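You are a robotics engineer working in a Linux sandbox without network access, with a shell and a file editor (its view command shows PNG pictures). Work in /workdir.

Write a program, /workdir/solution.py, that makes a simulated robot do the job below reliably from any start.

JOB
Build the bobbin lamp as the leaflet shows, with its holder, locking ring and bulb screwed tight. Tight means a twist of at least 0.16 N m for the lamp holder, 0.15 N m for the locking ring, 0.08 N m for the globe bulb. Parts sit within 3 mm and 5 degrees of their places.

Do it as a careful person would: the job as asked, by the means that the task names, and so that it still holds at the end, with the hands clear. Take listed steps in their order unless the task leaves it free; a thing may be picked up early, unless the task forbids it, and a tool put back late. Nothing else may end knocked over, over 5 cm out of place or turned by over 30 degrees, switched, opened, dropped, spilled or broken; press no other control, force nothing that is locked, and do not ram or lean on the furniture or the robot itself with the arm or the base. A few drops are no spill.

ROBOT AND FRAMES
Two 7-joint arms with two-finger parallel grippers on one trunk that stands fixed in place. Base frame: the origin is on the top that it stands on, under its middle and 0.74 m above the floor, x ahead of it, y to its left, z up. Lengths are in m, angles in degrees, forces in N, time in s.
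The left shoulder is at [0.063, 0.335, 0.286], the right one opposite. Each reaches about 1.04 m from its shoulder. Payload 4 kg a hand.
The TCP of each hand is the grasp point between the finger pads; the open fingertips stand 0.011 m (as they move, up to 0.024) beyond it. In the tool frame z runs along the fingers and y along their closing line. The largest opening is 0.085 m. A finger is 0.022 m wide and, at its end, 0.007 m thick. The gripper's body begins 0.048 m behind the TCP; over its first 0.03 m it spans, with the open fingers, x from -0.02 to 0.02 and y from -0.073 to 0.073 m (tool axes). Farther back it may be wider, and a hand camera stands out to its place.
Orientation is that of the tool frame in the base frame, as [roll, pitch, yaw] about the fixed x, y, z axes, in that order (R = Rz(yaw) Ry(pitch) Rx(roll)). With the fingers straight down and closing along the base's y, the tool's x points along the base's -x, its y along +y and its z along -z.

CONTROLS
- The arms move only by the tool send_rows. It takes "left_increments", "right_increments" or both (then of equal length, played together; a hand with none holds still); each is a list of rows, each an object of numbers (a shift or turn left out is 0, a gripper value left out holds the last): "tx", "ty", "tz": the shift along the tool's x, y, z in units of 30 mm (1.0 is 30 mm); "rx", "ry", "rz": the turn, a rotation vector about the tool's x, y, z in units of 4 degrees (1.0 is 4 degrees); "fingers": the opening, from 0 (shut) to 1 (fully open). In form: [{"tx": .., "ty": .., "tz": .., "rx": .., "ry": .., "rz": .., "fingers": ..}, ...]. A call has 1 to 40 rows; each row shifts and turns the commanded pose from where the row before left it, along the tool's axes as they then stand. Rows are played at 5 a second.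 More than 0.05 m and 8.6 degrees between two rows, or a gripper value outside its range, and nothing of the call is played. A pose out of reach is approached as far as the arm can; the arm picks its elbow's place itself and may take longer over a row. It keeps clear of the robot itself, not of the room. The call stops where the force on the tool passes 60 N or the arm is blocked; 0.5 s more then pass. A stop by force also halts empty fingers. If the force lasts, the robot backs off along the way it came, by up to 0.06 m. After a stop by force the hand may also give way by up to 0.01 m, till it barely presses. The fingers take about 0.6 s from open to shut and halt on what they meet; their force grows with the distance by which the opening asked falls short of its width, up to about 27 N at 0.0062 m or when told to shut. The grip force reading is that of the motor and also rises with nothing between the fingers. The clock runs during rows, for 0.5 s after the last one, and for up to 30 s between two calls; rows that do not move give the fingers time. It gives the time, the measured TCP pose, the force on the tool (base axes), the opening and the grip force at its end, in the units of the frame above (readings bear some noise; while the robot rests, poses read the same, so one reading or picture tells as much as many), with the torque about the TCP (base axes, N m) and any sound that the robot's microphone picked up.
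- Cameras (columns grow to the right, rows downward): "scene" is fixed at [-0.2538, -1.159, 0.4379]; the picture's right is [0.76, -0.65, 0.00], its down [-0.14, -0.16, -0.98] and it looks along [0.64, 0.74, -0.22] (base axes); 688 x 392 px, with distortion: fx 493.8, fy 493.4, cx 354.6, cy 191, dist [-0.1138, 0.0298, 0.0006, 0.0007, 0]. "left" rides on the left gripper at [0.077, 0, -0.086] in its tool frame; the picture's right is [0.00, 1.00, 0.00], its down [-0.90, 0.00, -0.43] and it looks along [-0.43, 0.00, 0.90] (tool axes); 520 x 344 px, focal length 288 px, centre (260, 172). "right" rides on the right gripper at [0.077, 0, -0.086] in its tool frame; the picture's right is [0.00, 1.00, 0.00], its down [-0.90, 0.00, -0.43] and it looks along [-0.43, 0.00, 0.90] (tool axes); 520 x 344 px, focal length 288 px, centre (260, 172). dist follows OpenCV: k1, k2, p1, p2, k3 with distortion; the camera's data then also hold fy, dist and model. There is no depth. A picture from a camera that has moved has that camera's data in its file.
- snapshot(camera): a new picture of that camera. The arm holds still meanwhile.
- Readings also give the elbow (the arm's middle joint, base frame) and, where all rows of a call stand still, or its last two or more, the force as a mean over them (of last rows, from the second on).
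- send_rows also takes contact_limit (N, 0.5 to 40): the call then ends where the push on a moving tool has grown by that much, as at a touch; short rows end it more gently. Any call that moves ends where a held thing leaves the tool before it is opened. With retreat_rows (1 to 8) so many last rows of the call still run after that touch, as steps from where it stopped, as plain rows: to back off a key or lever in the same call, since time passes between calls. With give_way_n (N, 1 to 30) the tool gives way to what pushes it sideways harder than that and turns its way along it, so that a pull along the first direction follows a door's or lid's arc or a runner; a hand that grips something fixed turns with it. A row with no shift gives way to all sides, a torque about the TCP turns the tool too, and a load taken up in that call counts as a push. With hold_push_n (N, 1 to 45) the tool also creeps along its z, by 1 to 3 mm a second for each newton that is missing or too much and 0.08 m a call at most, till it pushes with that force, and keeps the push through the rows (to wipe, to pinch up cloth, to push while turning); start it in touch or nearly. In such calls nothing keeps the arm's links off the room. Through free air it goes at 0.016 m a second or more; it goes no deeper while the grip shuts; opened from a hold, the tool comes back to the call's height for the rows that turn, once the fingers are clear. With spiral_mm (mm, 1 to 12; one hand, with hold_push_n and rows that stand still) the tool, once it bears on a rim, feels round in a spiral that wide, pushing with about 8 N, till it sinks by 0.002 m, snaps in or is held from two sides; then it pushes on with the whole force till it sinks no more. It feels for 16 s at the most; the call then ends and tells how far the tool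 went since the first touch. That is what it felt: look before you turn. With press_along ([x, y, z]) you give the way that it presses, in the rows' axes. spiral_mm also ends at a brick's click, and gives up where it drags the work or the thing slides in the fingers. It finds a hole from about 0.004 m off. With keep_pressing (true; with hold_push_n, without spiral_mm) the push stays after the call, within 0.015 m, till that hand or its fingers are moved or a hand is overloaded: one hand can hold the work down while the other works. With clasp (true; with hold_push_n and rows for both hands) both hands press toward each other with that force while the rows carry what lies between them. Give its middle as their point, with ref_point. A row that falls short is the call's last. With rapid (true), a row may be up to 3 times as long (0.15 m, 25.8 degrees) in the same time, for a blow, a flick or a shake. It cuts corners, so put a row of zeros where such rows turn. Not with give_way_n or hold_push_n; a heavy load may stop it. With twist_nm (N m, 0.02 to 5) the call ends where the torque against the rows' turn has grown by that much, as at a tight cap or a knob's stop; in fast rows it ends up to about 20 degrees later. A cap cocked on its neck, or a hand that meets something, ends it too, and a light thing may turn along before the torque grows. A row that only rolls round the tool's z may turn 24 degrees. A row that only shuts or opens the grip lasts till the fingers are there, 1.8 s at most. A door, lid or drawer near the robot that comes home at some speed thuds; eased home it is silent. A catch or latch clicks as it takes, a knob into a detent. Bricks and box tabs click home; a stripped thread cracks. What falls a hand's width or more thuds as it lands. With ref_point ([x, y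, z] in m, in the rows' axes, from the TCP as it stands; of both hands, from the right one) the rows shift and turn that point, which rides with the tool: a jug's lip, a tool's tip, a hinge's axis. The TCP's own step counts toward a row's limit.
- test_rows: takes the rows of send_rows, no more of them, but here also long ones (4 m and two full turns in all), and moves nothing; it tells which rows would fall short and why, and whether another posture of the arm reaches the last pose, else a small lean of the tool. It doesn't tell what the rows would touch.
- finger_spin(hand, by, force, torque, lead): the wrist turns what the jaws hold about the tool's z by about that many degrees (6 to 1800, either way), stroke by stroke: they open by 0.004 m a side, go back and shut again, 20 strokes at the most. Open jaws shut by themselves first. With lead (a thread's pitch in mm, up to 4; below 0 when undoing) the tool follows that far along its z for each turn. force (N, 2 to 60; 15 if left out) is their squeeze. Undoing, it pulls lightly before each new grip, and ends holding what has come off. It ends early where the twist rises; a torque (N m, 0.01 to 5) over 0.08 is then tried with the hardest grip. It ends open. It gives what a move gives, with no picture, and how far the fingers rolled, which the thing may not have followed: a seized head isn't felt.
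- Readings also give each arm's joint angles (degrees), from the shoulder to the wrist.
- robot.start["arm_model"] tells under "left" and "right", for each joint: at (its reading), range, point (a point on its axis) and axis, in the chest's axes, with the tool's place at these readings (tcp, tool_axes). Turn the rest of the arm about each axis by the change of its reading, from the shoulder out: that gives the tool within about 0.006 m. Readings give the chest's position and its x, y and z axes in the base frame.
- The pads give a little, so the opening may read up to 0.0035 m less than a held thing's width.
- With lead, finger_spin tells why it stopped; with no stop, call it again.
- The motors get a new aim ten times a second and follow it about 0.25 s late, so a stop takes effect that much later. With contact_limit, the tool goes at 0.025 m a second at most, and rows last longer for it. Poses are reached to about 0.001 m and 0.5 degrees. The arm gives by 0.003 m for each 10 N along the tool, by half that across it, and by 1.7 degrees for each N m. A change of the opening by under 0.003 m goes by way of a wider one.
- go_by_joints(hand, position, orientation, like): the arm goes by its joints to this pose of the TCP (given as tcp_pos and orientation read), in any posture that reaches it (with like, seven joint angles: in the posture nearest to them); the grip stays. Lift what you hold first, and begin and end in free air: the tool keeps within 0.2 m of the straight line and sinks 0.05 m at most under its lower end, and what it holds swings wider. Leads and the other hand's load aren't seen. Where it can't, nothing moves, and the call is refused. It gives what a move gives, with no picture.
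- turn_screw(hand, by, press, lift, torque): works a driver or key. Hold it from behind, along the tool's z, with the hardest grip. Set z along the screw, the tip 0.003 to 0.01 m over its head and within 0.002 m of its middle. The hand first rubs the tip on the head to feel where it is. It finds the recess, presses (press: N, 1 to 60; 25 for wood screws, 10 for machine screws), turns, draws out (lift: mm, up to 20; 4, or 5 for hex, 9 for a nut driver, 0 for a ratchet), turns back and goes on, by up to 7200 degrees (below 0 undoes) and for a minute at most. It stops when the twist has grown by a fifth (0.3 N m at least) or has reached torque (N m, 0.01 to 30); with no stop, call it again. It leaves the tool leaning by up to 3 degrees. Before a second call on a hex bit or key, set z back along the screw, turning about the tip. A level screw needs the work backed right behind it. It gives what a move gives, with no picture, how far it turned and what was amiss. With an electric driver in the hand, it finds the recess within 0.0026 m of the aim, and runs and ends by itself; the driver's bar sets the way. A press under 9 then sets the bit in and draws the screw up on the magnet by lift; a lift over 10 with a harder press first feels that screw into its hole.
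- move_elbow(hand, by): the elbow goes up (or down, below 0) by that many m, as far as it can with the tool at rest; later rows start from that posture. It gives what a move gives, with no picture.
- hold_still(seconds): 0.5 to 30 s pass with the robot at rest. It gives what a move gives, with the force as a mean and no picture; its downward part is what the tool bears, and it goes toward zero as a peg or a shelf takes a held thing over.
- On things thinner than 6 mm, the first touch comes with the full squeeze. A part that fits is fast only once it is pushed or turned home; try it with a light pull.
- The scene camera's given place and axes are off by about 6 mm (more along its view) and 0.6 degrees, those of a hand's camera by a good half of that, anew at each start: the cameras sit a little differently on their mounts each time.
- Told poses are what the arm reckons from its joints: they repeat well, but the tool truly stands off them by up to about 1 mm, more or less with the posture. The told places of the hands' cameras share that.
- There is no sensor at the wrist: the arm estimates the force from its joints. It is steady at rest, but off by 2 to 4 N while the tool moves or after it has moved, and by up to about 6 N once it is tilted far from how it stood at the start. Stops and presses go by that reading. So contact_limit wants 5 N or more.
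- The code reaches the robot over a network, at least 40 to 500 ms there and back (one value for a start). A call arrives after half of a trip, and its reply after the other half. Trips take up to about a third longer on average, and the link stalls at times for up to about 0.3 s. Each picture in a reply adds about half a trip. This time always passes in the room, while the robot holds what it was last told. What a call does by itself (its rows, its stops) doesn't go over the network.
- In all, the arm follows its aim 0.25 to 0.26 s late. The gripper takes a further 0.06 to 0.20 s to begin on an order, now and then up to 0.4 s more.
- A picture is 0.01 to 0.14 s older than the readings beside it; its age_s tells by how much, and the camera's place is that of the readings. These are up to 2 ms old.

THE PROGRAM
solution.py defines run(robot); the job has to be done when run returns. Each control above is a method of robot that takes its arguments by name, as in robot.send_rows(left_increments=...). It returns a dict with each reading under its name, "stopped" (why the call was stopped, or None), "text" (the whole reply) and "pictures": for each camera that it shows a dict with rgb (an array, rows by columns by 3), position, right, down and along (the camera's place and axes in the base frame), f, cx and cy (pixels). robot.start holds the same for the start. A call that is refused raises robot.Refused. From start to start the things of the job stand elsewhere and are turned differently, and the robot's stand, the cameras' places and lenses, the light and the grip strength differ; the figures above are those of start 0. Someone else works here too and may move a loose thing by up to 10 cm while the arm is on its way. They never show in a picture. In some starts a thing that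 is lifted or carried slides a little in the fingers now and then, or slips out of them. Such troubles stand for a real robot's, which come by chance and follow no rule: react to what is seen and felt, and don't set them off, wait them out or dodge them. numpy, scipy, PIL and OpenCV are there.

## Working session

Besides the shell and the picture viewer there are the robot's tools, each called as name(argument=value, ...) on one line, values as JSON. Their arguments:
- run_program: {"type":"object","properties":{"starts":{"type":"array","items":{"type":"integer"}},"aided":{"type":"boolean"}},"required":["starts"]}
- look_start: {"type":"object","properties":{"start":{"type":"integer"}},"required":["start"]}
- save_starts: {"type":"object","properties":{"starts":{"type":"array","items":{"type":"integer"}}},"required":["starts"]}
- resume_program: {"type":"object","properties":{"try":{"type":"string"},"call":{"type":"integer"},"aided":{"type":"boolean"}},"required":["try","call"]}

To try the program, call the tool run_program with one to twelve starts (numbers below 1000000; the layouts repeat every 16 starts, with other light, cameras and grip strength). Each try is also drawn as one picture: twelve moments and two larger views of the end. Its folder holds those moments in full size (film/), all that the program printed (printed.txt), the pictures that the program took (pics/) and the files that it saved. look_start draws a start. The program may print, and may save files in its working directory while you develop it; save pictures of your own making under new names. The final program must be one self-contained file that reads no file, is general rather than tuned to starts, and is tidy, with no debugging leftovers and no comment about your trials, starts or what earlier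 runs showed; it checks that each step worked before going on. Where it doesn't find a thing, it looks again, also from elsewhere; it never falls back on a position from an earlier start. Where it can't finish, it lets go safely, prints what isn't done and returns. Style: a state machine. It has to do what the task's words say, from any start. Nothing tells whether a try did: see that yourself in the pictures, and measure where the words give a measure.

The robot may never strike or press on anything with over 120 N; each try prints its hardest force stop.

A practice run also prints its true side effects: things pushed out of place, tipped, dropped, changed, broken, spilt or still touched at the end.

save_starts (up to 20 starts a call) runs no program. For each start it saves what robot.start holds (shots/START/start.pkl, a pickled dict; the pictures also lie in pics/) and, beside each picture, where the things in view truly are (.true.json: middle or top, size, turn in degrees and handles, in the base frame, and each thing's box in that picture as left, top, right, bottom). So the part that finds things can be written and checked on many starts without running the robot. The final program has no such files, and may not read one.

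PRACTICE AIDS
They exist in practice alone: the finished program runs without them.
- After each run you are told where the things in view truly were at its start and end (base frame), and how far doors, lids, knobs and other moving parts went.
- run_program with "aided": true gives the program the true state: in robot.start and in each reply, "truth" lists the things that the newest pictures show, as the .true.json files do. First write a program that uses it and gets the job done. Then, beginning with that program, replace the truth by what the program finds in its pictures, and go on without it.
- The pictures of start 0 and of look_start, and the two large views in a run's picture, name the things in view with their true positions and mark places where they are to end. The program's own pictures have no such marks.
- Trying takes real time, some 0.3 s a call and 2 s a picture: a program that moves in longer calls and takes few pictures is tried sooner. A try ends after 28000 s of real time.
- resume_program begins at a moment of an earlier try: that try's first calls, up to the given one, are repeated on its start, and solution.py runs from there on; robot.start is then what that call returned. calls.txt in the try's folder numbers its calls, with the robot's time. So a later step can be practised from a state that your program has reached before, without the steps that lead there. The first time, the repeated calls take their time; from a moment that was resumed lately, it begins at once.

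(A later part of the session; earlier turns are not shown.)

```bash
cd /workdir && cat dev/src/c_view.py dev/src/d_bench.py dev/src/e_scene.py
```

```text
# ---------------------------------------------------------------- seeing

# Each tone is a range of hue (degrees), of saturation and of brightness (the board's green channel is 1),
# and the width over which it fades out with brightness.
TONES = {
    "blue": ((190, 245), (0.22, 2), (0.1, 9), 0.2),
    "red": ((-20, 8), (0.42, 2), (0.25, 9), 0.2),
    "green": ((110, 160), (0.24, 2), (0.1, 9), 0.2),
    "pink": ((-45, 5), (0.11, 0.48), (0.55, 9), 0.2),
    "cream": (None, (-1, 0.21), (1.08, 9), 0.3),
    "brass": ((33, 65), (0.53, 2), (0.3, 9), 0.2),
    "orange": ((22, 43), (0.53, 2), (0.3, 9), 0.2),
    "white": (None, (-1, 0.15), (1.08, 9), 0.3),
    "pale": (None, (-1, 0.23), (0.72, 9), 0.2),
    "black": (None, (-1, 2), (-9, 0.62), 0.45),
    "dark": (None, (-1, 2), (-9, 0.4), 0.65),
    "dim": (None, (-1, 2), (-9, 0.7), 1.4),
    "walnut": ((0, 28), (0.2, 0.62), (-1, 0.88), 0.2),
    "beech": ((30, 56), (0.18, 0.5), (0.65, 9), 0.2),
}
IN_SHADOW = 0.48  # how well a pale grey passes for white
BOARD_COLOUR = np.array([1.12, 1.0, 0.78])


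def between(values, limits, softness):
    return np.clip(np.minimum(values - limits[0], limits[1] - values) / softness + 0.5, 0, 1)


def told_pose(picture):
    axes = np.column_stack([picture["right"], picture["down"], picture["along"]])
    return Pose(np.array(picture["position"], float), Rotation.from_matrix(axes).as_matrix())


class View:
    """A picture of the hand's camera, with the camera's pose."""

    def __init__(self, picture, hand, opening):
        self.camera = self.told = told_pose(picture)
        self.hand, self.opening = hand, opening
        self.focal, self.middle = picture["f"], np.array([picture["cx"], picture["cy"]]) - 0.5
        self.raw = cv2.GaussianBlur(np.asarray(picture["rgb"], np.float32), (0, 0), 0.7)
        self.size = np.array(self.raw.shape[1::-1])
        self.rgb, self.hsv, self.tones, self.free = None, None, {}, None

    def balance(self, gains):
        """Takes out the colour cast with these gains and sets the exposure by the board. Returns the gains as used."""
        rgb = self.raw * np.float32(gains)
        hue, saturation, brightness = cv2.split(cv2.cvtColor(rgb, cv2.COLOR_RGB2HSV))
        wood = (abs(hue - 39) < 14) & (abs(saturation - 0.3) < 0.13) & (brightness > 0.8 * np.median(brightness))
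        exposure = np.mean(BOARD_COLOUR / np.median(rgb[wood], axis=0)) if wood.mean() > 0.06 else 1.0
        self.rgb = rgb * np.float32(exposure)
        self.hsv, self.tones = cv2.cvtColor(self.rgb, cv2.COLOR_RGB2HSV), {}
        return gains * exposure

    def tone(self, name):
        """How well each pixel fits a tone, from 0 to 1."""
        if name not in self.tones:
            hue, saturation, brightness, fade = TONES[name]
            fit = between(self.hsv[..., 1], saturation, 0.08) * between(self.hsv[..., 2], brightness, fade)
            if name == "black":
                fit *= between(self.hsv[..., 1] * self.hsv[..., 2], (-1, 0.15), 0.06)
            if name in ("white", "cream"):
                fit = np.maximum(fit, IN_SHADOW * self.tone("pale"))
            if hue:
                fit *= between((self.hsv[..., 0] + 70) % 360 - 70, hue, 8)
            self.tones[name] = fit
        return self.tones[name]

    def mounted(self, mount):
        return self.told * Pose(mount[:3], turn(mount[3:]))

    def remount(self, mount, margin):
        """Corrects the camera's pose and masks the fingers, with a margin in pixels."""
        self.camera = self.mounted(mount)
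        self.free = np.ones(self.raw.shape[:2], np.float32)
        for half, corners in finger_blocks(self.opening):
            block = [(x, y, z) for x in (-half, half) for y, z in corners]
            self.paint(self.free, self.hand.of(block), 0, margin)

    def paint(self, image, points, value, margin=0):
        """Fills the convex outline of these points."""
        hull = cv2.convexHull(np.clip(self.project(points), -4000, 4000).round().astype(np.int32))
        cv2.fillConvexPoly(image, hull, value)
        if margin:
            cv2.polylines(image, [hull], True, value, 2 * margin)

    def project(self, points, camera=None):
        camera = camera or self.camera
        local = (np.asarray(points) - camera.place) @ camera.axes
        return self.middle + self.focal * local[..., :2] / np.maximum(local[..., 2:], 0.01)

    def ground(self, pixels, height):
        """Where the rays of these pixels meet a level plane."""
        flat = (np.asarray(pixels, float) - self.middle) / self.focal
        rays = np.concatenate([flat, np.ones_like(flat[..., :1])], -1) @ self.camera.axes.T
        return self.camera.place + rays * (height - self.camera.place[2]) / np.minimum(rays[..., 2:], -0.02)

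    def sample(self, image, pixels):
        pixels = np.asarray(pixels, np.float32)
        if pixels.ndim == 2:
            return self.sample(image, pixels[:, None])[:, 0]
        return cv2.remap(image, pixels[..., 0], pixels[..., 1], cv2.INTER_LINEAR)

    def shows(self, points):
        """Which of these points are in the picture and not behind the fingers."""
        pixels = self.project(points)
        inside = np.all((pixels > 4) & (pixels < self.size - 5), axis=1)
        return inside & (self.sample(self.free, pixels) > 0.99)


@dataclass
class Edges:
    """Points on a model's edges, each with its outward normal in the picture and the edge found along it."""
    points: np.ndarray
    normals: np.ndarray
    found: np.ndarray
    weights: np.ndarray

    def misses(self, pixels):
        return np.sum((pixels - self.found) * self.normals, axis=1)


def outline(view, points, count):
    """Evenly spread points on the outline of a convex body, their normals in the picture, and that outline."""
    pixels = view.project(points).astype(np.float32)
    ring = cv2.convexHull(pixels, returnPoints=False)[:, 0]
    sides = pixels[np.roll(ring, -1)] - pixels[ring]
    lengths = np.linalg.norm(sides, axis=1) + 1e-9
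    ends = np.cumsum(lengths)
    along = (np.arange(count) + 0.5) * ends[-1] / count
    side = np.searchsorted(ends, along)
    share = ((ends[side] - along) / lengths[side])[:, None]
    spread = share * points[ring[side]] + (1 - share) * points[np.roll(ring, -1)[side]]
    return spread, sides[side, ::-1] * [1, -1] / lengths[side, None], pixels[ring]


def within(polygon, pixels, margin):
    """Which pixels lie inside a convex outline, or less than the margin outside it."""
    sides = np.roll(polygon, -1, axis=0) - polygon
    normals = sides[:, ::-1] * [1, -1] / (np.linalg.norm(sides, axis=1, keepdims=True) + 1e-9)
    return np.max(pixels @ normals.T - np.sum(polygon * normals, axis=1), axis=1) < margin


def find_edges(view, points, normals, tone, reach):
    """Looks along each normal for a step in colour, above all one where the tone ends."""
    inner = view.tone("dark" if tone == "black" else tone)
    pixels = view.project(points)
    steps = np.arange(-reach - 2, reach + 2.1, 0.5)
    lines = pixels[:, None] + steps[:, None] * normals[:, None]
    colours, likeness = view.sample(view.rgb, lines), view.sample(inner, lines)
    slope = np.linalg.norm(colours[:, 5:-3] - colours[:, 3:-5], axis=2)
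    slope /= np.sqrt(np.clip((colours[:, 8:] + colours[:, :-8]).mean(axis=2) / 1.6, 0.15, 1))
    strength = slope * (0.15 + np.clip(likeness[:, :-8] - likeness[:, 8:], -0.14, 1))
    steps = steps[4:-4]
    best = 1 + np.argmax((strength * np.exp(-0.5 * (steps / reach) ** 2))[:, 1:-1], axis=1)
    before, peak, after = (strength[np.arange(len(best)), best + k] for k in (-1, 0, 1))
    offset = steps[best] + np.clip(0.25 * (after - before) / np.maximum(2 * peak - before - after, 1e-6), -0.5, 0.5)
    contrast = slope[np.arange(len(best)), best]
    weights = np.maximum(np.minimum(peak / 0.05, 1), np.clip(contrast / 0.1 - 0.25, 0, 0.6)) * view.shows(points)
    return Edges(points, normals, pixels + offset[:, None] * normals, weights)


def robust_step(misses, weights, size, slack, prior):
    """The step that brings misses(step) (pixels) and prior(step) nearest to zero, heedless of outliers."""
    probes = np.eye(size) * 1e-5
    start, held = misses(np.zeros(size)), prior(np.zeros(size))
    slopes = np.column_stack([misses(probe) - start for probe in probes]) / 1e-5
    pulls = np.column_stack([prior(probe) - held for probe in probes]) / 1e-5
    step = np.zeros(size)
    for _ in range(5):
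        trust = weights / (1 + ((start + slopes @ step) / slack) ** 2) ** 2
        weighted = slopes.T * trust
        step = -np.linalg.solve(weighted @ slopes + pulls.T @ pulls, weighted @ start + pulls.T @ held)
    return step


# ---------------------------------------------------------------- board, plinth and camera mount

BOARD_TOP = np.array([[-1, -1, 2], [1, -1, 2], [1, 1, 2], [-1, 1, 2]]) * BOARD_SIZE / 2
PLINTH = np.vstack([circle(radius, z, 16) + [x, y, 0]
                    for x in (-0.056, 0.056) for y in (-0.056, 0.056)
                    for radius, z in ((0.004, BOARD_SIZE[2] + 0.002), (0.004, PLINTH_TOP - 0.002), (0.002, PLINTH_TOP))])
ROD = np.vstack([circle(ROD_RADIUS, PLINTH_TOP), circle(ROD_RADIUS, ROD_TOP - MM), circle(ROD_RADIUS - MM, ROD_TOP)])
CELL = 0.003


def level_pose(x, y, yaw):
    return Pose(np.array([x, y, 0.0]), turn([0, 0, yaw]))


def blobs(mask, least):
    """The pixels of each connected patch of a mask, largest first."""
    mask = cv2.morphologyEx(mask.astype(np.uint8), cv2.MORPH_OPEN, np.ones((2, 2), np.uint8))
    count, labels, stats, _ = cv2.connectedComponentsWithStats(mask, connectivity=4)
    order = 1 + np.argsort(-stats[1:count, cv2.CC_STAT_AREA])
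    return [np.argwhere(labels == k)[:, ::-1] for k in order if stats[k, cv2.CC_STAT_AREA] >= least]


def main_colours(views):
    """The colours of the largest surfaces in these views."""
    pixels = np.vstack([view.raw[::4, ::4].reshape(-1, 3) for view in views]) + 1
    pixels = pixels[pixels[:, 1] > 0.6 * np.median(pixels[:, 1])]
    for _ in range(6):
        tints = np.log(pixels[:, ::2] / pixels[:, 1:2])
        cells, counts = np.unique(np.round(tints / 0.03), axis=0, return_counts=True)
        alike = np.linalg.norm(tints - 0.03 * cells[counts.argmax()], axis=1) < 0.08
        yield np.median(pixels[alike], axis=0)
        pixels = pixels[~alike]
        if len(pixels) < 100:
            return


def from_above(views, images, height):
    """A map of what an image of each view shows at this height, NaN where none does, and the places of its cells."""
    x, y = np.meshgrid(np.arange(0, 1.3, CELL), np.arange(-0.7, 0.5, CELL))
    grid = np.dstack([x, y, np.full(x.shape, height)])
    total = seen = 0
    for view, image in zip(views, images):
        pixels = view.project(grid)
        total += view.sample(image * view.free, pixels)
        seen += view.sample(view.free, pixels)
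    return np.where(seen > 0.5, total / np.maximum(seen, 0.5), np.nan), grid


def rectangle(views, tone, height, size):
    """The level pose of the rectangle of this tone and size that the views show together, or None."""
    likeness, grid = from_above(views, [view.tone(tone) for view in views], height)
    mask = cv2.morphologyEx(np.uint8(likeness > 0.44), cv2.MORPH_OPEN, np.ones((5, 5), np.uint8))
    for patch in blobs(mask, 0.4 * size[0] * size[1] / CELL ** 2):
        middle, (length, width), yaw = cv2.minAreaRect(np.float32(grid[patch[:, 1], patch[:, 0], :2]))
        if width > length:
            length, width, yaw = width, length, yaw + 90
        if abs(length - size[0]) < 0.03 and abs(width - size[1]) < 0.03:
            return level_pose(*middle, np.radians((yaw + 90) % 180 - 90))
    return None


def find_board(views):
    """Tries which colour is the board's. Returns the board's pose and the gains that make its colour true, or Nones."""
    for colour in main_colours(views):
        for view in views:
            view.balance(BOARD_COLOUR / colour)
        board = rectangle(views, "beech", BOARD_SIZE[2], BOARD_SIZE)
        if board:
            return board, BOARD_COLOUR / colour
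    return None, None


def board_edges(view, board, reach):
    corners = board.of(BOARD_TOP)
    sides = [np.linspace(a, b, int(np.linalg.norm(b - a) / 0.012))[1:-1] for a, b in zip(corners, np.roll(corners, -1, 0))]
    ways = np.vstack([np.gradient(view.project(side), axis=0) for side in sides])
    normals = ways[:, ::-1] * [-1, 1] / np.linalg.norm(ways, axis=1, keepdims=True)
    return find_edges(view, np.vstack(sides), normals, "beech", reach)


def plinth_edges(view, plinth, reach):
    points, normals, _ = outline(view, plinth.of(PLINTH), 90)
    return find_edges(view, points, normals, "walnut", reach)


def rod_edges(view, plinth, reach):
    points, normals, _ = outline(view, plinth.of(ROD), 90)
    return find_edges(view, points, normals, "brass", reach)


def calibrate(views, board, plinth):
    """Fits the camera's mount together with board and plinth. Returns them and the share of edges that fit."""
    mount = np.zeros(6)
    stiffness = 0.5 / np.array([0.003, 0.003, 0.006, 0.007, 0.007, 0.007])
    for reach in (12, 8, 5, 3, 2, 2):
        found = []
        for view in views:
            view.remount(mount, reach + 2)
            found += [(view, 0, board_edges(view, board, reach)), (view, 1, plinth_edges(view, plinth, reach))]
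            if reach < 8:
                found.append((view, 1, rod_edges(view, plinth, reach)))

        def moved(step):
            return [body.nudged(np.array([x, y, 0, 0, 0, yaw]))
                    for body, (x, y, yaw) in ((board, step[6:9]), (plinth, step[9:]))]

        def misses(step):
            shifts = [new * old.inverse() for new, old in zip(moved(step), (board, plinth))]
            return np.concatenate([edges.misses(view.project(shifts[k].of(edges.points), view.mounted(mount + step[:6])))
                                   for view, k, edges in found])

        weights = np.concatenate([edges.weights for _, _, edges in found])
        step = robust_step(misses, weights, 12, reach * 0.6, lambda s: np.r_[(mount + s[:6]) * stiffness, s[6:]])
        share = np.average(abs(misses(step)) < 1, weights=weights)
        mount, (board, plinth) = mount + step[:6], moved(step)
    return mount, board, plinth, share


# ---------------------------------------------------------------- the bench as a height map

# What is fixed on the board, in its own frame: x, y, radius and the height of the top, in mm.
FITTINGS = ([(x, y, 4, 21) for x in (-310, -230, -150) for y in (70, -10)]
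            + [(x, -95, radius, top) for x in (-310, -250, -190, -130) for radius, top in ((9, 20), (3.5, 27))]
            + [(130, -100, 4, 21), (205, -100, 12.5, 19), (135, 0, 18, 30)])
CLEATS = [box_corners((-0.07, -0.02, 0), (0.07, 0.02, 0.02)), box_corners((-0.02, -0.07, 0), (0.02, 0.07, 0.02))]
ROBOT_FEET = [((0.06, -0.33, 0), 0.055, 0.2), ((0, 0, 0), 0.06, 0.45)]
LEAFLET_WIDTH, LEAFLET_TOP = 0.42, 0.265
LEAFLET = [(side * LEAFLET_WIDTH / 2, back, top) for side in (-1, 1) for back, top in ((0, 0), (0.135, LEAFLET_TOP))]


class Relief:
    """The height of what stands on the table, in cells of a millimetre."""
    CORNER, CELLS = np.array([-0.1, -0.7]), (1200, 1400)

    def __init__(self, heights=None):
        self.heights = np.zeros(self.CELLS, np.float32) if heights is None else heights.copy()

    def add(self, points, margin=0.0, top=None):
        """Raises the convex footprint of these points, widened by the margin, to their top."""
        cells = np.round((points[:, :2] - self.CORNER) / MM).astype(np.int32)
        grow = int(round(margin / MM))
        low = np.maximum(cells.min(axis=0) - grow, 0)
        high = np.maximum(cells.max(axis=0) + grow + 1, 0)
        window = self.heights[low[1]:high[1], low[0]:high[0]]
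        if window.size:
            patch, hull = np.zeros(window.shape, np.uint8), cv2.convexHull(cells - low)
            cv2.fillConvexPoly(patch, hull, 1)
            cv2.polylines(patch, [hull], True, 1, max(1, 2 * grow))
            np.maximum(window, patch * np.float32(points[:, 2].max() if top is None else top), out=window)

    def at(self, points):
        cells = np.round((np.asarray(points)[..., :2] - self.CORNER) / MM).astype(int)
        return self.heights[np.clip(cells[..., 1], 0, self.CELLS[0] - 1), np.clip(cells[..., 0], 0, self.CELLS[1] - 1)]

    def gap(self, points):
        """How far these points could go down before one of them touches."""
        return np.min(points[..., 2] - self.at(points), axis=-1)


def find_leaflet(views):
    """The corners of the leaning leaflet, from the line where its bright paper meets the table, or None."""
    paper, grid = from_above(views, [view.rgb.min(axis=2) for view in views], 0.0)
    rows, columns = np.indices(paper.shape, np.float32)
    best, corners = 0.1, None
    for yaw in np.arange(-40, 40, 0.5):
        sheared = rows + np.float32(np.tan(np.radians(yaw))) * (columns - columns.mean())
        level = cv2.remap(paper, columns, sheared, cv2.INTER_LINEAR, borderValue=np.nan)
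        rise = np.nan_to_num(np.roll(level, -1, axis=0) - np.roll(level, 1, axis=0))
        rise = cv2.blur(rise, (int(LEAFLET_WIDTH * np.cos(np.radians(yaw)) / CELL), 1))
        row, column = np.unravel_index(rise.argmax(), rise.shape)
        if rise[row, column] > best:
            foot = grid[0, column] + [0, CELL * sheared[row, column], 0]
            best, corners = rise[row, column], Pose(foot, about_z(yaw)).of(LEAFLET)
    return corners


class Bench:
    """Board, plinth and leaflet as they were found."""

    def __init__(self, board, plinth, leaflet):
        self.board, self.plinth, self.leaflet = board, plinth, leaflet
        self.ground = self.relief(0.0, pegs=False)
        self.widened = {}

    def obstacles(self, margin):
        """All that stands fixed, widened by the margin."""
        if margin not in self.widened:
            relief = self.widened[margin] = self.relief(margin)
            for foot, radius, top in ROBOT_FEET:
                relief.add(circle(radius, top) + foot, margin)
            if self.leaflet is not None:
                feet, tops = self.leaflet[0::2], self.leaflet[1::2]
                for share in np.linspace(0, 1, 60):
                    behind = np.vstack([feet + share * (tops - feet), 2 * tops - feet])
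                    relief.add(behind, margin + 0.004, share * LEAFLET_TOP + 0.008)
        return self.widened[margin]

    def relief(self, margin, pegs=True):
        relief = Relief()
        relief.add(self.board.of(BOARD_TOP), margin)
        for x, y, radius, top in np.array(FITTINGS) * MM:
            if pegs or radius > 0.005:
                relief.add(self.board.of(circle(radius, top, 16) + [x, y, 0]), margin)
        for body in CLEATS + [PLINTH]:
            relief.add(self.plinth.of(body), margin)
        return relief

    def resting(self, kind, pose):
        """The height of a part that rests on the bench at this place and lean."""
        shape = SHAPES[kind]
        sole = np.vstack([shape.skin * [share, share, 1] for share in ((0.85, 0.55) if kind == "spacer" else (0.9,))])
        return pose.place[2] - self.ground.gap(pose.of(sole))

    def clear_of_print(self, view):
        """The part of a view in which neither the fingers nor the leaflet's pictures could pass for a part."""
        mask = view.free.copy()
        if self.leaflet is not None:
            sheet = np.vstack([np.linspace(*self.leaflet[k:k + 2], 30) for k in (0, 2)])
            ahead = sheet[view.camera.inverse().of(sheet)[:, 2] > 0.03]
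            if len(ahead):
                view.paint(mask, ahead, 0, 2)
        return mask
```

```bash
cd /workdir && cat dev/src/f_parts.py dev/src/g_arm.py
```

```text
# ---------------------------------------------------------------- finding parts

@dataclass
class Part:
    """A part at a pose; the score tells how well a picture, taken from that range, bore this out."""
    kind: str
    pose: Pose
    score: float = 1.0
    range: float = 1.0

    @property
    def shape(self):
        return SHAPES[self.kind]

    @property
    def middle(self):
        return self.pose.of(self.shape.middle)

    def distance(self, other):
        return np.linalg.norm(self.middle - other.middle)

    def spacing(self, other):
        """The distance as seen from above."""
        return np.linalg.norm((self.middle - other.middle)[:2])

    def shown(self, view):
        """The share of it that is in the picture and not behind the fingers."""
        return view.shows(self.pose.of(self.shape.skin)).mean()

    def same(self, other):
        return other is not None and self.kind == other.kind and self.spacing(other) < self.shape.radius


def rim_edges(view, pose, radius, z, side, tone, reach, through=()):
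    """The edges of a circle with the tone inside it (side 1) or outside (-1), as far as the outlines let it through."""
    points, normals, _ = outline(view, pose.of(circle(radius, z)), 24 if radius < 0.01 else 48)
    bare = np.ones(len(points), bool)
    for polygon in through:
        bare &= within(polygon, view.project(points), -1)
    return [find_edges(view, points[bare], side * normals[bare], tone, reach)] if bare.any() else []


def part_edges(view, kind, pose, reach):
    """The edges of a part's outline, and those within it."""
    shape = SHAPES[kind]
    hulls = [outline(view, pose.of(piece), 48 if shape.radius < 0.05 else 120) for piece in shape.pieces]
    outer, inner = [], []
    for (points, normals, own), tone in zip(hulls, shape.tones):
        bare = np.ones(len(points), bool)
        for _, _, other in hulls:
            if other is not own:
                bare &= ~within(other, view.project(points), 1)
        if tone and bare.any():
            outer.append(find_edges(view, points[bare], normals[bare], tone, reach))
    for radius, z, facing in shape.bores:
        if facing * pose.z @ unit(view.camera.place - pose.of([0, 0, z])) > 0.35:
            inner += rim_edges(view, pose, radius, z, 1, "dim", reach)
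    if shape.window:
        top, bottom = (outline(view, pose.of(circle(shape.window, z)), 1)[2] for z in (shape.top, shape.bottom))
        for z, other in ((shape.top, bottom), (shape.bottom, top)):
            inner += rim_edges(view, pose, shape.window, z, -1, shape.tones[0], reach, [other])
        if kind == "shade":
            for radius, side in zip(HUB_RADII, (1, -1)):
                inner += rim_edges(view, pose, radius, HUB_TOP, side, "white", min(reach, 4), [top])
    return outer, inner


def fit_part(view, kind, pose, prior, reaches):
    """Moves a part's pose onto its edges in the view; prior(pose) gives what else should be near zero."""
    for reach in reaches:
        outer, inner = part_edges(view, kind, pose, reach)
        found = outer + inner

        def misses(step):
            shift = pose.nudged(step) * pose.inverse()
            return np.concatenate([edges.misses(view.project(shift.of(edges.points))) for edges in found])

        if found:
            weights = np.concatenate([edges.weights for edges in found])
            pose = pose.nudged(robust_step(misses, weights, 6, 0.6 * reach,
                                           lambda step: np.r_[prior(pose.nudged(step)), step[:3] * 50, step[3:] * 3]))
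    return pose


def support(view, group):
    """The share of the visible points that have an edge where it should be, and the share that is visible."""
    seen = np.concatenate([view.shows(edges.points) for edges in group] + [np.zeros(0, bool)])
    met = sum(edges.weights @ np.exp(-0.5 * edges.misses(view.project(edges.points)) ** 2) for edges in group)
    return met / max(1, seen.sum()), seen.mean() if seen.size else 0.0


def edge_support(view, kind, pose):
    """The support for a part's outline, the share of it that is visible, and the support for its hole, if that shows."""
    outer, inner = part_edges(view, kind, pose, 2)
    holes = [support(view, [edges])[0] for edges in inner if view.shows(edges.points).sum() > 8]
    return *support(view, outer), max(holes, default=None)


def filling(view, kind, pose):
    """How well the colour within a part's outline fits it, from 0 to 1."""
    shape = SHAPES[kind]
    body = np.zeros(view.free.shape, np.uint8)
    for piece, tone in zip(shape.pieces, shape.tones):
        if tone == shape.tones[0]:
            view.paint(body, pose.of(piece), 1)
    body = cv2.erode(body, np.ones((3, 3), np.uint8))
    for radius, z, facing in shape.bores or [(shape.window, shape.bottom, 1)]:
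        if radius and facing * pose.z @ (view.camera.place - pose.place) > 0:
            view.paint(body, pose.of(circle(radius, z)), 0, 1)
    inside = (body > 0) & (view.free > 0)
    if not inside.any():
        return 0.0
    fill = min(1, view.tone(shape.tones[0])[inside].mean() / {"shade": 0.5, "holder": 0.5, "bulb": 0.65, "cream": 0.65}.get(kind, 0.85))
    return fill * max(0.2, 1 - 20 * np.mean(view.hsv[..., 2][inside] < 0.7)) if kind == "bulb" else fill


def rate(view, kind, pose):
    """How well a part at this pose explains the picture, from 0 to 1."""
    score, visible, hole = edge_support(view, kind, pose)
    holed = {"collar": 0.4, "ring": 0.4, "bulb": 0.8}.get(kind, 0.7) if hole is None else 0.35 + 0.65 * hole
    return score * holed * filling(view, kind, pose) * min(1, visible / (0.35 if kind == "shade" else 0.6))


def confirm(view, kind, pose):
    """How well the edges alone bear out a part that is expected here and may be shaded or half hidden."""
    score, visible, hole = edge_support(view, kind, pose)
    score *= min(1, visible / 0.3)
    return score if hole is None else (score + hole) / 2


def upright_prior(place, sideways, height):
    """Holds a pose upright and, as firmly as the two spreads say, to a place."""
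    return lambda pose: np.r_[(pose.place - place) / [sideways, sideways, height], pose.z[:2] / 0.002]


def leaning_prior(kind, height):
    """Holds a pose to a height and, for the bulb, to the tilt at which it lies on globe and cap."""
    stiffness = 1 / 0.02 if kind == "bulb" else 0.0
    return lambda pose: [(pose.place[2] - height) / 0.002, stiffness * (pose.z[2] - np.cos(np.radians(BULB_LYING)))]


def sits_at(view, kind, seat):
    """Whether the picture shows the part upright at this place."""
    pose = fit_part(view, kind, seat, upright_prior(seat.place, 0.002, 0.0005), (6, 4, 3, 2))
    outline_met = edge_support(view, kind, pose)[0]
    return np.linalg.norm(pose.place - seat.place) < 0.004 and outline_met > 0.45 and filling(view, kind, pose) > 0.2


def settle(view, bench, kind, pose, reaches):
    """Fits a part that lies on the bench, starting from a rough pose; one that starts upright stays so."""
    upright = angle(pose.z, UP) < 1
    for reach in reaches:
        place = np.r_[pose.place[:2], bench.resting(kind, pose)]
        prior = upright_prior(place, 1.0, 0.0005) if upright else leaning_prior(kind, place[2])
        pose = fit_part(view, kind, pose, prior, [reach])
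    axis = UP if upright else pose.z
    if axis[2] < 0 and kind not in ("holder", "bulb"):
        axis = -axis
    if not upright and angle(axis, UP) < (0.9 if kind == "shade" else 10):
        return settle(view, bench, kind, Pose(pose.place), reaches[-2:])
    pose = Pose(pose.place, swing(UP, axis))
    score = rate(view, kind, pose) * (1.0 if upright else 0.88)
    return Part(kind, pose, score, np.linalg.norm(pose.place - view.camera.place))


def on_ray(view, bench, kind, pixel, axis):
    """The pose of a part with this axis that rests on the bench and has its middle at this pixel."""
    axes = swing(UP, axis)
    middle = axes @ SHAPES[kind].middle
    height = 0.03
    for _ in range(3):
        pose = Pose(view.ground(pixel, height) - middle, axes)
        height = bench.resting(kind, pose) + middle[2]
    return Pose(view.ground(pixel, height) - middle, axes)


def leans(kind):
    """The directions of a part's axis from which a fit starts where it does not stand upright."""
    tilt = {"holder": 90, "bulb": BULB_LYING, "shade": 6}.get(kind, 35)
    return [about_z(heading) @ about_y(tilt) @ UP for heading in range(0, 360, 120 if kind == "shade" else 45)]


def best_fit(view, bench, kind, pixel, radius):
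    """The part at this pixel, upright or leaning, whichever fits better."""
    wide = int(np.clip(radius / 4, 3, 14))
    tried = []
    for axis in [UP] + leans(kind):
        tried.append(settle(view, bench, kind, on_ray(view, bench, kind, pixel, axis), (wide, wide, 3, 2)))
        if tried[0].score > 0.72:
            break
    return settle(view, bench, kind, max(tried, key=lambda part: part.score).pose, (3, 2, 2))


def sightings(view, bench, kind, clear):
    """Fits the part to each patch of its colour that has about its size."""
    shape = SHAPES[kind]
    tried = []
    for level in (0.5, 0.9):
        mask = np.uint8(view.tone(shape.tones[0]) * clear > level)
        if kind == "shade":
            mask = cv2.morphologyEx(mask, cv2.MORPH_CLOSE, np.ones((5, 5), np.uint8))
        for patch in blobs(mask, 30):
            hull = cv2.convexHull(patch.astype(np.float32))
            pixel = np.array(cv2.minAreaRect(hull)[0])
            place = on_ray(view, bench, kind, pixel, UP).place
            radius = view.focal * shape.radius / max(0.03, view.camera.inverse().of(place)[2])
            new = all(np.linalg.norm(pixel - other) > 0.25 * radius for other in tried)
            if new and on_table(place) and 0.3 < cv2.contourArea(hull) / (np.pi * radius ** 2) < 3.2:
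                tried.append(pixel)
                yield best_fit(view, bench, kind, pixel, radius)


def refit(view, bench, part):
    """A known part fitted anew from where it was."""
    wide = 14 if part.kind == "shade" else 6
    starts = [part.pose]
    if part.kind == "shade" and angle(part.pose.z, UP) < 1:
        starts.append(Pose(part.pose.place, about_y(3)))
    best = max((settle(view, bench, part.kind, start, (wide, wide, 4, 3, 2)) for start in starts),
               key=lambda fitted: fitted.score)
    if best.distance(part) < 0.003:
        best.score = max(best.score, min(part.score, confirm(view, part.kind, best.pose) ** 2))
    return best


# How a held part may have slid or turned between the pads.
SLIDES = ([np.array([x, 0, z, 0, 0, 0]) for x, z, _ in np.vstack([circle(0.005, count=6), circle(0.011, count=12)])]
          + [np.array([0, 0, 0, 0, tilt, 0]) for tilt in (-0.35, 0.35)])


def fit_held(view, kind, guess):
    """A part in the fingers, fitted from a guess of its pose in the tool's frame."""
    shade = kind == "shade"
    spreads = (0.01, 0.002, 0.01, 0.1, 0.1, 0.1) if shade else (0.002, 0.0004, 0.001, 0.02, 0.04, 0.02)

    def prior(pose):
        held = view.hand.inverse() * pose
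        return np.r_[held.place - guess.place, np.cross(guess.z, held.z)] / spreads

    pose = fit_part(view, kind, view.hand * guess, prior, (14, 14, 8, 5, 3, 2, 2) if shade else (8, 6, 4, 3, 2, 2))
    return Part(kind, view.hand.inverse() * pose, confirm(view, kind, pose))


def on_table(place):
    return 0.12 < place[0] < 1.15 and -0.42 < place[1] < 0.3


class Stock:
    """What is known of the parts that still lie about."""
    FAIR, FAINT = 0.3, 0.12

    def __init__(self, bench):
        self.bench, self.parts = bench, []

    def update(self, view, kinds, lamp):
        """Takes in a view. A part that it should show but does not is believed in less. Returns what it showed."""
        clear = self.bench.clear_of_print(view)
        for part in lamp:
            view.paint(clear, part.pose.of(part.shape.skin), 0, 2)
        fresh = []
        for kind in sorted(kinds, key=lambda name: name != "shade"):
            fresh += [refit(view, self.bench, part) for part in self.parts if part.kind == kind and part.shown(view) > 0.25]
            borne_out = [part for part in fresh if part.score > self.FAIR]
            for new in sightings(view, self.bench, kind, clear):
                if all(part.shown(view) > 0.95 and new.score > 1.15 * part.score for part in filter(new.same, borne_out)):
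                    fresh.append(new)
            for part in fresh if kind == "shade" else []:
                if part.score > self.FAIR:
                    view.paint(clear, part.pose.of(part.shape.skin), 0, 2)
        fresh = self.apart([part for part in fresh if part.score > self.FAIR and on_table(part.middle)])
        kept = []
        for part in self.parts:
            again = next(filter(part.same, fresh), None)
            if not again:
                hidden = view.sample(clear, view.project([part.middle]))[0] < 0.5 and part.kind != "shade"
                kept.append(replace(part, score=part.score * (0.4 if part.shown(view) > 0.7 and not hidden else 1)))
            elif again.score / again.range < 0.75 * part.score / part.range and again.range > 0.3:
                fresh = [part if each is again else each for each in fresh]
        self.parts = self.apart([part for part in fresh + kept if part.score > self.FAINT])
        return [part for part in self.parts if any(map(part.same, fresh))]

    @staticmethod
    def apart(parts):
        """Of parts that would take up the same room, the best one."""
        kept = []
        for part in sorted(parts, key=lambda each: -each.score):
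            if all(part.spacing(other) > 0.9 * max(part.shape.radius, other.shape.radius) for other in kept):
                kept.append(part)
        return kept

    def likeliest(self, kind, count):
        return [part for part in self.parts if part.kind == kind][:count]

    def forget(self, part):
        self.parts = [other for other in self.parts if not other.same(part)]


# ---------------------------------------------------------------- the arm

SHOULDER = np.array([0.06, -0.33, 0.2858])
UPPER_ARM, FOREARM, WRIST_TO_TCP = 0.4207, 0.3143, 0.3095
DOWN = np.diag([-1.0, 1.0, -1.0])


def facing(heading, tilt=0.0):
    """The axes of a hand that points down with its camera looking along the heading, its fingers tilted that way."""
    return about_z(heading) @ about_y(-tilt) @ DOWN


LEFT_REST = Pose(np.array([0.45, 0.23, 0.47]), facing(15))
RIGHT_REST = Pose(np.array([0.40, -0.36, 0.38]), facing(180))


def posture(pose):
    """The right arm's joint angles for a pose, with the elbow at its highest, and the places of elbow and wrist."""
    wrist = pose.place - WRIST_TO_TCP * pose.z
    reach = wrist - SHOULDER
    bend = np.arccos(np.clip((reach @ reach - UPPER_ARM ** 2 - FOREARM ** 2) / (2 * UPPER_ARM * FOREARM), -1, 1))
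    yaw = np.degrees(np.arctan2(reach[1], reach[0]))
    pitch = angle(reach, UP) - np.degrees(np.arctan2(FOREARM * np.sin(bend), UPPER_ARM + FOREARM * np.cos(bend)))
    upper_arm = about_z(yaw) @ about_y(pitch)
    rest = (upper_arm @ turn([0, bend, 0])).T @ pose.axes
    hand = [-np.arctan2(rest[1, 2], rest[0, 2]), np.arccos(np.clip(rest[2, 2], -1, 1)), np.arctan2(rest[2, 1], rest[2, 0])]
    return np.r_[yaw, pitch, 0, np.degrees([bend] + hand)], SHOULDER + UPPER_ARM * upper_arm[:, 2], wrist


def strain(pose):
    """How awkward a pose is for the right arm; infinite where it is out of reach or too near the left hand."""
    (_, _, _, bend, twist, flex, roll), _, wrist = posture(pose)
    apart = np.hypot(np.linalg.norm((wrist - LEFT_REST.place)[:2]), max(0.0, LEFT_REST.place[2] - wrist[2]))
    if not (14 < bend < 141 and 15 < flex < 112 and abs(twist) < 100 and abs(roll) < 150 and apart > 0.135):
        return np.inf
    near_limits = max(0, 28 - bend, bend - 132) + max(0, 30 - flex, flex - 102)
    return (roll / 110) ** 2 + (twist / 70) ** 2 + near_limits / 12 + max(0, 0.18 - apart) / 0.03


class Slipped(Exception):
    """The held part has left the fingers."""


class Stuck(Exception):
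    """A step cannot be done."""


class Arm:
    """One arm. Its moves start from its aim: the place that it reads, with the axes that it was last told."""

    def __init__(self, robot, side):
        self.robot, self.side = robot, side
        self.holding = False
        self.read(robot.start)
        self.mount = self.pose.inverse() * told_pose(robot.start["pictures"][side])

    def read(self, reply, told=None):
        axes = Rotation.from_euler("xyz", reply[self.side + "_orientation"], degrees=True).as_matrix()
        self.pose = Pose(np.array(reply[self.side + "_tcp_pos"], float), axes)
        self.aim = Pose(self.pose.place, told.axes) if told and turn_between(told, self.pose) < 1 else self.pose
        self.opening = reply[self.side + "_gripper_width"]
        self.joints = reply[self.side + "_joint angles"]
        self.stopped, self.text = reply.get("stopped"), reply.get("text", "")

    def look(self):
        picture = self.robot.snapshot(camera=self.side)["pictures"][self.side]
        return View(picture, told_pose(picture) * self.mount.inverse(), self.opening)

    def send(self, rows, aim, **options):
        """Plays rows that end at this aim. Tells whether they were played out."""
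        self.read(self.robot.send_rows(**{self.side + "_increments": rows}, **options), aim)
        if self.holding and ("left the tool" in self.text or self.opening < 0.0015):
            self.holding = False
            raise Slipped
        return not self.stopped and "out of reach" not in self.text

    def follow(self, poses, step=0.035, opening=None, **options):
        """Goes through these poses along straight lines. Tells whether it got to the last one."""
        rows, aims = [], [self.aim]
        for goal in poses:
            start = aims[-1]
            shift, swivel = goal.place - start.place, Rotation.from_matrix(start.axes.T @ goal.axes).as_rotvec()
            count = int(max(np.linalg.norm(shift) / step, np.degrees(np.linalg.norm(swivel)) / 7)) + 1
            for share in np.arange(1, count + 1) / count:
                numbers = np.r_[shift @ aims[-1].axes / 0.03, np.degrees(swivel) / 4] / count
                rows.append(dict(zip(("tx", "ty", "tz", "rx", "ry", "rz"), numbers.tolist())))
                aims.append(Pose(start.place + share * shift, start.axes @ turn(share * swivel)))
        if opening is not None:
            rows[0]["fingers"] = min(1.0, float(opening) / FULL_OPENING)
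        return all(self.send(rows[k:k + 40], aims[min(k + 40, len(rows))], **options) for k in range(0, len(rows), 40))

    def open(self, opening):
        self.holding = False
        self.send([{"fingers": min(1.0, float(opening) / FULL_OPENING)}], self.aim)

    def shut(self):
        self.send([{"fingers": 0.0}], self.aim)

    def go_by_joints(self, pose):
        """Goes to a pose in free air with the elbow up. Tells whether it could."""
        try:
            self.read(self.robot.go_by_joints(
                hand=self.side, position=pose.place.tolist(), like=posture(pose)[0].tolist(),
                orientation=Rotation.from_matrix(pose.axes).as_euler("xyz", degrees=True).tolist()), pose)
        except self.robot.Refused:
            return False
        return not self.stopped

    def raise_elbow(self):
        if abs(self.joints[2]) > 32:
            with suppress(self.robot.Refused):
                self.read(self.robot.move_elbow(hand=self.side, by=0.15))

    def feel_in(self, force):
        """Pushes down and feels round for the hole."""
        self.send([{"tz": 0.0}] * 3, None, hold_push_n=force, spiral_mm=4, press_along=(-UP @ self.aim.axes).tolist())

    def spin(self, degrees, force, torque, pitch):
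        """Turns what is between the fingers. Tells how far they rolled and whether the torque was reached."""
        self.holding = False
        self.read(self.robot.finger_spin(hand=self.side, by=float(degrees), force=force, torque=torque, lead=pitch))
        rolled = re.search(r"rolled: *(-?[\d.]+)", self.text)
        return abs(float(rolled.group(1))) if rolled else 0.0, "rose to the torque" in self.text
```

```bash
cd /workdir && cat dev/src/h_plan.py
```

```text
# ---------------------------------------------------------------- keeping clear

def box_points(low, high, spacing):
    """Points all over the faces of a box."""
    grid = np.stack(np.meshgrid(*[np.linspace(a, b, int((b - a) / spacing) + 2) for a, b in zip(low, high)]), -1).reshape(-1, 3)
    return grid[np.any(np.isclose(grid, low) | np.isclose(grid, high), axis=1)]


HAND_BODY = np.vstack([box_points((-0.02, -0.04, -0.078), (0.02, 0.04, -0.047), 0.007),
                       box_points((0.04, -0.025, -0.125), (0.11, 0.025, -0.075), 0.008),
                       box_points((0.0, -0.05, -0.2), (0.085, 0.05, -0.15), 0.012)]
                      + [circle(radius, -0.078, 32) for radius in (0.027, 0.036)]
                      + [circle(0.047, z, 32) for z in np.arange(-0.078, -0.36, -0.01)])
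FOREARM_GIRTH = np.array([[0, y, z] for y, z in ((-1, 0), (-0.7, -0.7), (0, -1), (0.7, -0.7), (1, 0))]) * 0.05


@lru_cache(maxsize=None)
def hand_points(millimetres):
    """Points all over the hand at an opening, in the tool's frame."""
    points = [HAND_BODY]
    for half, corners in finger_blocks(millimetres * MM):
        spacing = half / 2.5
        rim = np.vstack([np.linspace(a, b, int(np.linalg.norm(b - a) / spacing) + 1, endpoint=False)
                         for a, b in zip(corners, np.roll(corners, -1, axis=0))])
        points += [np.column_stack([np.full(len(rim), x), rim]) for x in np.linspace(-half, half, 6)]
    return np.vstack(points)


def arm_points(pose, opening, load=None):
    """Points all over the forearm, the hand and the part that it holds, in the base frame."""
    joints, elbow, wrist = posture(pose)
    forearm = np.linspace(1.15 * elbow - 0.15 * wrist, wrist, 40)[:, None] + FOREARM_GIRTH @ about_z(joints[0]).T
    points = [forearm.reshape(-1, 3), pose.of(hand_points(round(opening / MM)))]
    if load:
        points += [(pose * load.pose).of(load.shape.skin * [share, share, 1]) for share in (1, 0.7, 0.4)]
    return np.vstack(points)


class Space:
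    """Bench, loose parts and lamp, all widened by a margin. The room under the lamp's shade counts as free."""

    def __init__(self, bench, loose, lamp, margin):
        self.floor, self.canopy, self.eaves = Relief(bench.obstacles(margin).heights), Relief(), np.inf
        for part in loose + [part for part in lamp if part.kind != "shade"]:
            for piece in part.shape.pieces:
                self.floor.add(part.pose.of(piece), margin)
        for shade in (part for part in lamp if part.kind == "shade"):
            rim = shade.pose.of(circle(shade.shape.radius, shade.shape.top))
            self.canopy.add(shade.pose.of(circle(shade.shape.radius, HUB_TOP)))
            for stretch in zip(rim, np.roll(rim, 1, axis=0)):
                self.canopy.add(np.array(stretch), margin + 0.007)
            self.eaves = shade.pose.place[2] + shade.shape.bottom - margin - 0.007

    def gap(self, points, open_sky=False):
        """How far these points are above what is under them; with open_sky, the shade reaches down to the table."""
        roofed = open_sky | (points[:, 2] > self.eaves)
        return np.min(points[:, 2] - np.maximum(self.floor.at(points), self.canopy.at(points) * roofed))


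class Room:
    """The space as it is now, with the margins for close work, for comfort and for travel."""

    def __init__(self, bench, loose, lamp, shunned):
        self.tight, self.roomy, self.wide = (Space(bench, loose, lamp, margin) for margin in (0.0015, 0.006, 0.02))
        self.shunned = shunned

    def effort(self, pose):
        """The strain of a pose, and more for each time that a pose like it has led to nothing."""
        return strain(pose) + 2 * sum(np.linalg.norm((pose.place - other.place)[:2]) < 0.05 and turn_between(pose, other) < 25
                                      for other in self.shunned)

    def admits(self, pose, opening, load=None):
        """Whether the hand can stand here, and get here from straight above."""
        return strain(pose) < np.inf and self.roomy.gap(arm_points(pose, opening, load), open_sky=True) > 0.005


def azimuth(place):
    return np.degrees(np.arctan2(place[1] - SHOULDER[1], place[0] - SHOULDER[0]))


def bearing(pose):
    """A pose as six numbers that blend well: its place, its lean, and its heading as seen from the shoulder."""
    lean = swing(-UP, pose.z)
    across = lean.T @ pose.axes[:, 1]
    heading = np.degrees(np.arctan2(-across[0], across[1]))
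    return np.r_[pose.place, Rotation.from_matrix(lean).as_rotvec()[:2], wrap(heading - azimuth(pose.place) - 180)]


def reachable(numbers):
    """The pose for these six numbers, leant away from the shoulder or toward it as far as the arm needs."""
    place, outward = numbers[:3], about_z(azimuth(numbers))
    axes = turn(np.r_[numbers[3:5], 0]) @ facing(numbers[5] + azimuth(place) + 180)
    for lean in sorted(range(-50, 51, 2), key=abs):
        pose = Pose(place.copy(), outward @ about_y(lean) @ outward.T @ axes)
        if strain(pose) < np.inf:
            return pose
    return Pose(place.copy(), axes)


def arch(heights):
    """The lowest curve without a dip that passes over these heights."""
    heights = heights.copy()
    for first in range(len(heights) - 2):
        slopes = (heights[first + 1:] - heights[first]) / np.arange(1, len(heights) - first)
        heights[first + 1] = heights[first] + slopes.max()
    return heights


def route(start, goal, room, opening, load):
    """Poses that take the hand and its load up, over everything in the way, and down to the goal."""
    ends = bearing(start), bearing(goal)
    change = ends[1] - ends[0]
    count = int(max(np.linalg.norm(change[:3]) / 0.025, np.degrees(np.linalg.norm(change[3:5])) / 5, abs(change[5]) / 5)) + 2
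    stations = np.linspace(*ends, count)
    for _ in range(4):
        lifts = [max(0, 0.022 - room.wide.gap(arm_points(reachable(station), opening, load), open_sky=True))
                 for station in stations]
        stations[:, 2] = arch(np.minimum(stations[:, 2] + lifts, 0.45))
    return [reachable(station) for station in stations] + [goal]


def vantage(point, distance, room, opening, headings=range(0, 360, 30), slopes=(90, 75, 60, 45)):
    """The easiest pose from which the camera sees a point a little above the picture's middle, or None."""
    choices = []
    for heading, slope in product(headings, slopes):
        axes = facing(heading, 72 - slope)
        sight = about_z(heading) @ about_y(slope) @ [1, 0, 0]
        pose = Pose(point - distance * sight - axes @ CAMERA_AT, axes)
        choices.append((room.effort(pose) + (90 - slope) / 40, pose))
    return next((pose for _, pose in sorted(choices, key=lambda choice: choice[0]) if room.admits(pose, opening)), None)


# ---------------------------------------------------------------- grasping and placing

@dataclass
class Grip:
    """Where a part is held."""
    width: float
    depths: tuple            # how far behind the fingertips, the best first
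    height: float = 0.0      # along the part's axis
    room: float = 1.0        # how far below that height the fingers may reach
    sides: tuple = (0.0,)    # how far from the part's axis
    play: float = 0.012      # how much wider the fingers open

    @property
    def opening(self):
        return self.width + self.play


GRIPS = {kind: [Grip(2 * SHAPES[kind].radius, (0.0065, 0.004))] for kind in ("blue", "cream", "red", "green", "pink")}
GRIPS.update(spacer=[Grip(0.028, (0.005, 0.0025, 0.0005))], collar=[Grip(0.022, (0.004, 0.002))],
             ring=[Grip(0.042, (0.0035, 0.002))], bulb=[Grip(0.045, (0.009, 0.006))],
             holder=[Grip(0.028, (0.009, 0.005), height=0.016, room=0.011), Grip(0.038, (0.007, 0.005), height=-0.0045)],
             shade=[Grip(0.005, (0.016,), height=0.0505, sides=(-0.084, 0.084), play=0.03)])


@dataclass(eq=False)
class Hold:
    """A part in the fingers: its pose in the tool's frame, and the grip."""
    part: Part
    grip: Grip


def holds(kind, liked):
    """The ways to hold a part, each with a cost; 'liked' is the best tilt of the fingers to its axis."""
    most = 120 if kind in ("holder", "bulb") else 70
    for rank, grip in enumerate(GRIPS[kind]):
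        for tilt, depth, shift, side in product(range(-most, most + 1, 10), grip.depths, (0, 0.003, 0.006), grip.sides):
            slant = np.radians(abs(tilt))
            lowest = max(depth * np.cos(slant), -SHAPES[kind].radius * np.cos(slant)) + (0.011 - shift) * np.sin(slant)
            if (tilt or not shift) and lowest < grip.room:
                axes = facing(0, tilt).T
                point = np.array([np.sign(tilt) * shift, side, fingertip(grip.width) - depth])
                cost = rank + abs(tilt - liked) / 12 + grip.depths.index(depth) ** 2 + shift / 0.006
                yield Hold(Part(kind, Pose(point - grip.height * axes[:, 2], axes)), grip), cost


@dataclass
class Grasp:
    """A hold, and the hand's poses from where it takes it up to where it can travel."""
    hold: Hold
    lane: list


def lane_to(hand, hold, room):
    """A free way down to a grasp, straight or slanting, and its cost; None where there is none."""
    grip = hold.grip
    if room.tight.gap(arm_points(hand, grip.width)) < 0.0008:
        return None
    lifted = hand.shifted(0.012 * UP)
    for way, length, cost in ((UP, 0.1, 0), (-hand.z, 0.1, 0.3), (unit(-hand.z * [1, 1, 0.4]), 0.12, 1)):
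        lane = [hand, lifted, lifted.shifted(0.025 * way), lifted.shifted(length * way)]
        if room.admits(lane[-1], grip.opening, hold.part):
            passed = lane[:-1] + [lifted.shifted(share * length * way) for share in (0.12, 0.45, 0.7)]
            points = np.vstack([arm_points(pose, grip.opening) for pose in passed])
            carried = np.vstack([arm_points(pose, grip.width, hold.part) for pose in passed[2:]])
            if min(room.tight.gap(points), room.tight.gap(carried) + 0.01 * (way is UP)) > 0.0008:
                return lane, cost + strain(lane[-1]) / 4 + 2 * (room.roomy.gap(points) < 0)
    return None


def plan_grasp(part, room, liked, later, present, most_turn):
    """The best free grasp of a part, or None. later(hold) is the cost that a hold brings on afterwards."""
    choices = []
    turned = [part.pose * Pose(np.zeros(3), about_z(heading)) for heading in range(0, 360, 10)]
    for hold, cost in holds(part.kind, liked):
        back = hold.part.pose.inverse()
        for hand in (pose * back for pose in turned):
            if hand.z[2] < -0.4 and turn_between(present, hand) < most_turn:
                choices.append((cost + room.effort(hand) + turn_between(present, hand) / 150, hand, hold))
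    best, least, afterwards = None, np.inf, {}
    for cost, hand, hold in sorted(choices, key=lambda choice: choice[0]):
        if cost >= least:
            break
        free = cost + afterwards.get(hold, 0) < least and lane_to(hand, hold, room)
        if free:
            if hold not in afterwards:
                afterwards[hold] = later(hold)
            if cost + free[1] + afterwards[hold] < least:
                best, least = Grasp(hold, free[0]), cost + free[1] + afterwards[hold]
    return best


def shortfall(hand, grip, room):
    """How much higher than this the hand has to stay, shut or opened."""
    return max(0.0, 0.001 - room.tight.gap(np.vstack([arm_points(hand, width) for width in (grip.width, grip.opening)])))


@dataclass
class Placing:
    """The hand's axes for setting a part down, and how awkward that is."""
    axes: np.ndarray
    cost: float


def plan_placing(hold, goal, top, room, most_drop):
    """The best way to lower a held part from the height 'top' to a pose, turned any way about the vertical, or None."""
    best = None
    for heading in range(0, 360, 15):
        hand = Pose(goal.place, about_z(heading) @ goal.axes) * hold.part.pose.inverse()
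        cost = strain(hand.shifted((top - goal.place[2]) * UP))
        if cost < (best.cost if best else np.inf):
            drop = shortfall(hand, hold.grip, room)
            cost += room.effort(hand.shifted(drop * UP)) + max(0, drop - 0.045) / 0.012 + max(0, drop - 0.07) / 0.003
            if drop <= most_drop and cost < (best.cost if best else np.inf):
                best = Placing(hand.axes, cost)
    return best
```

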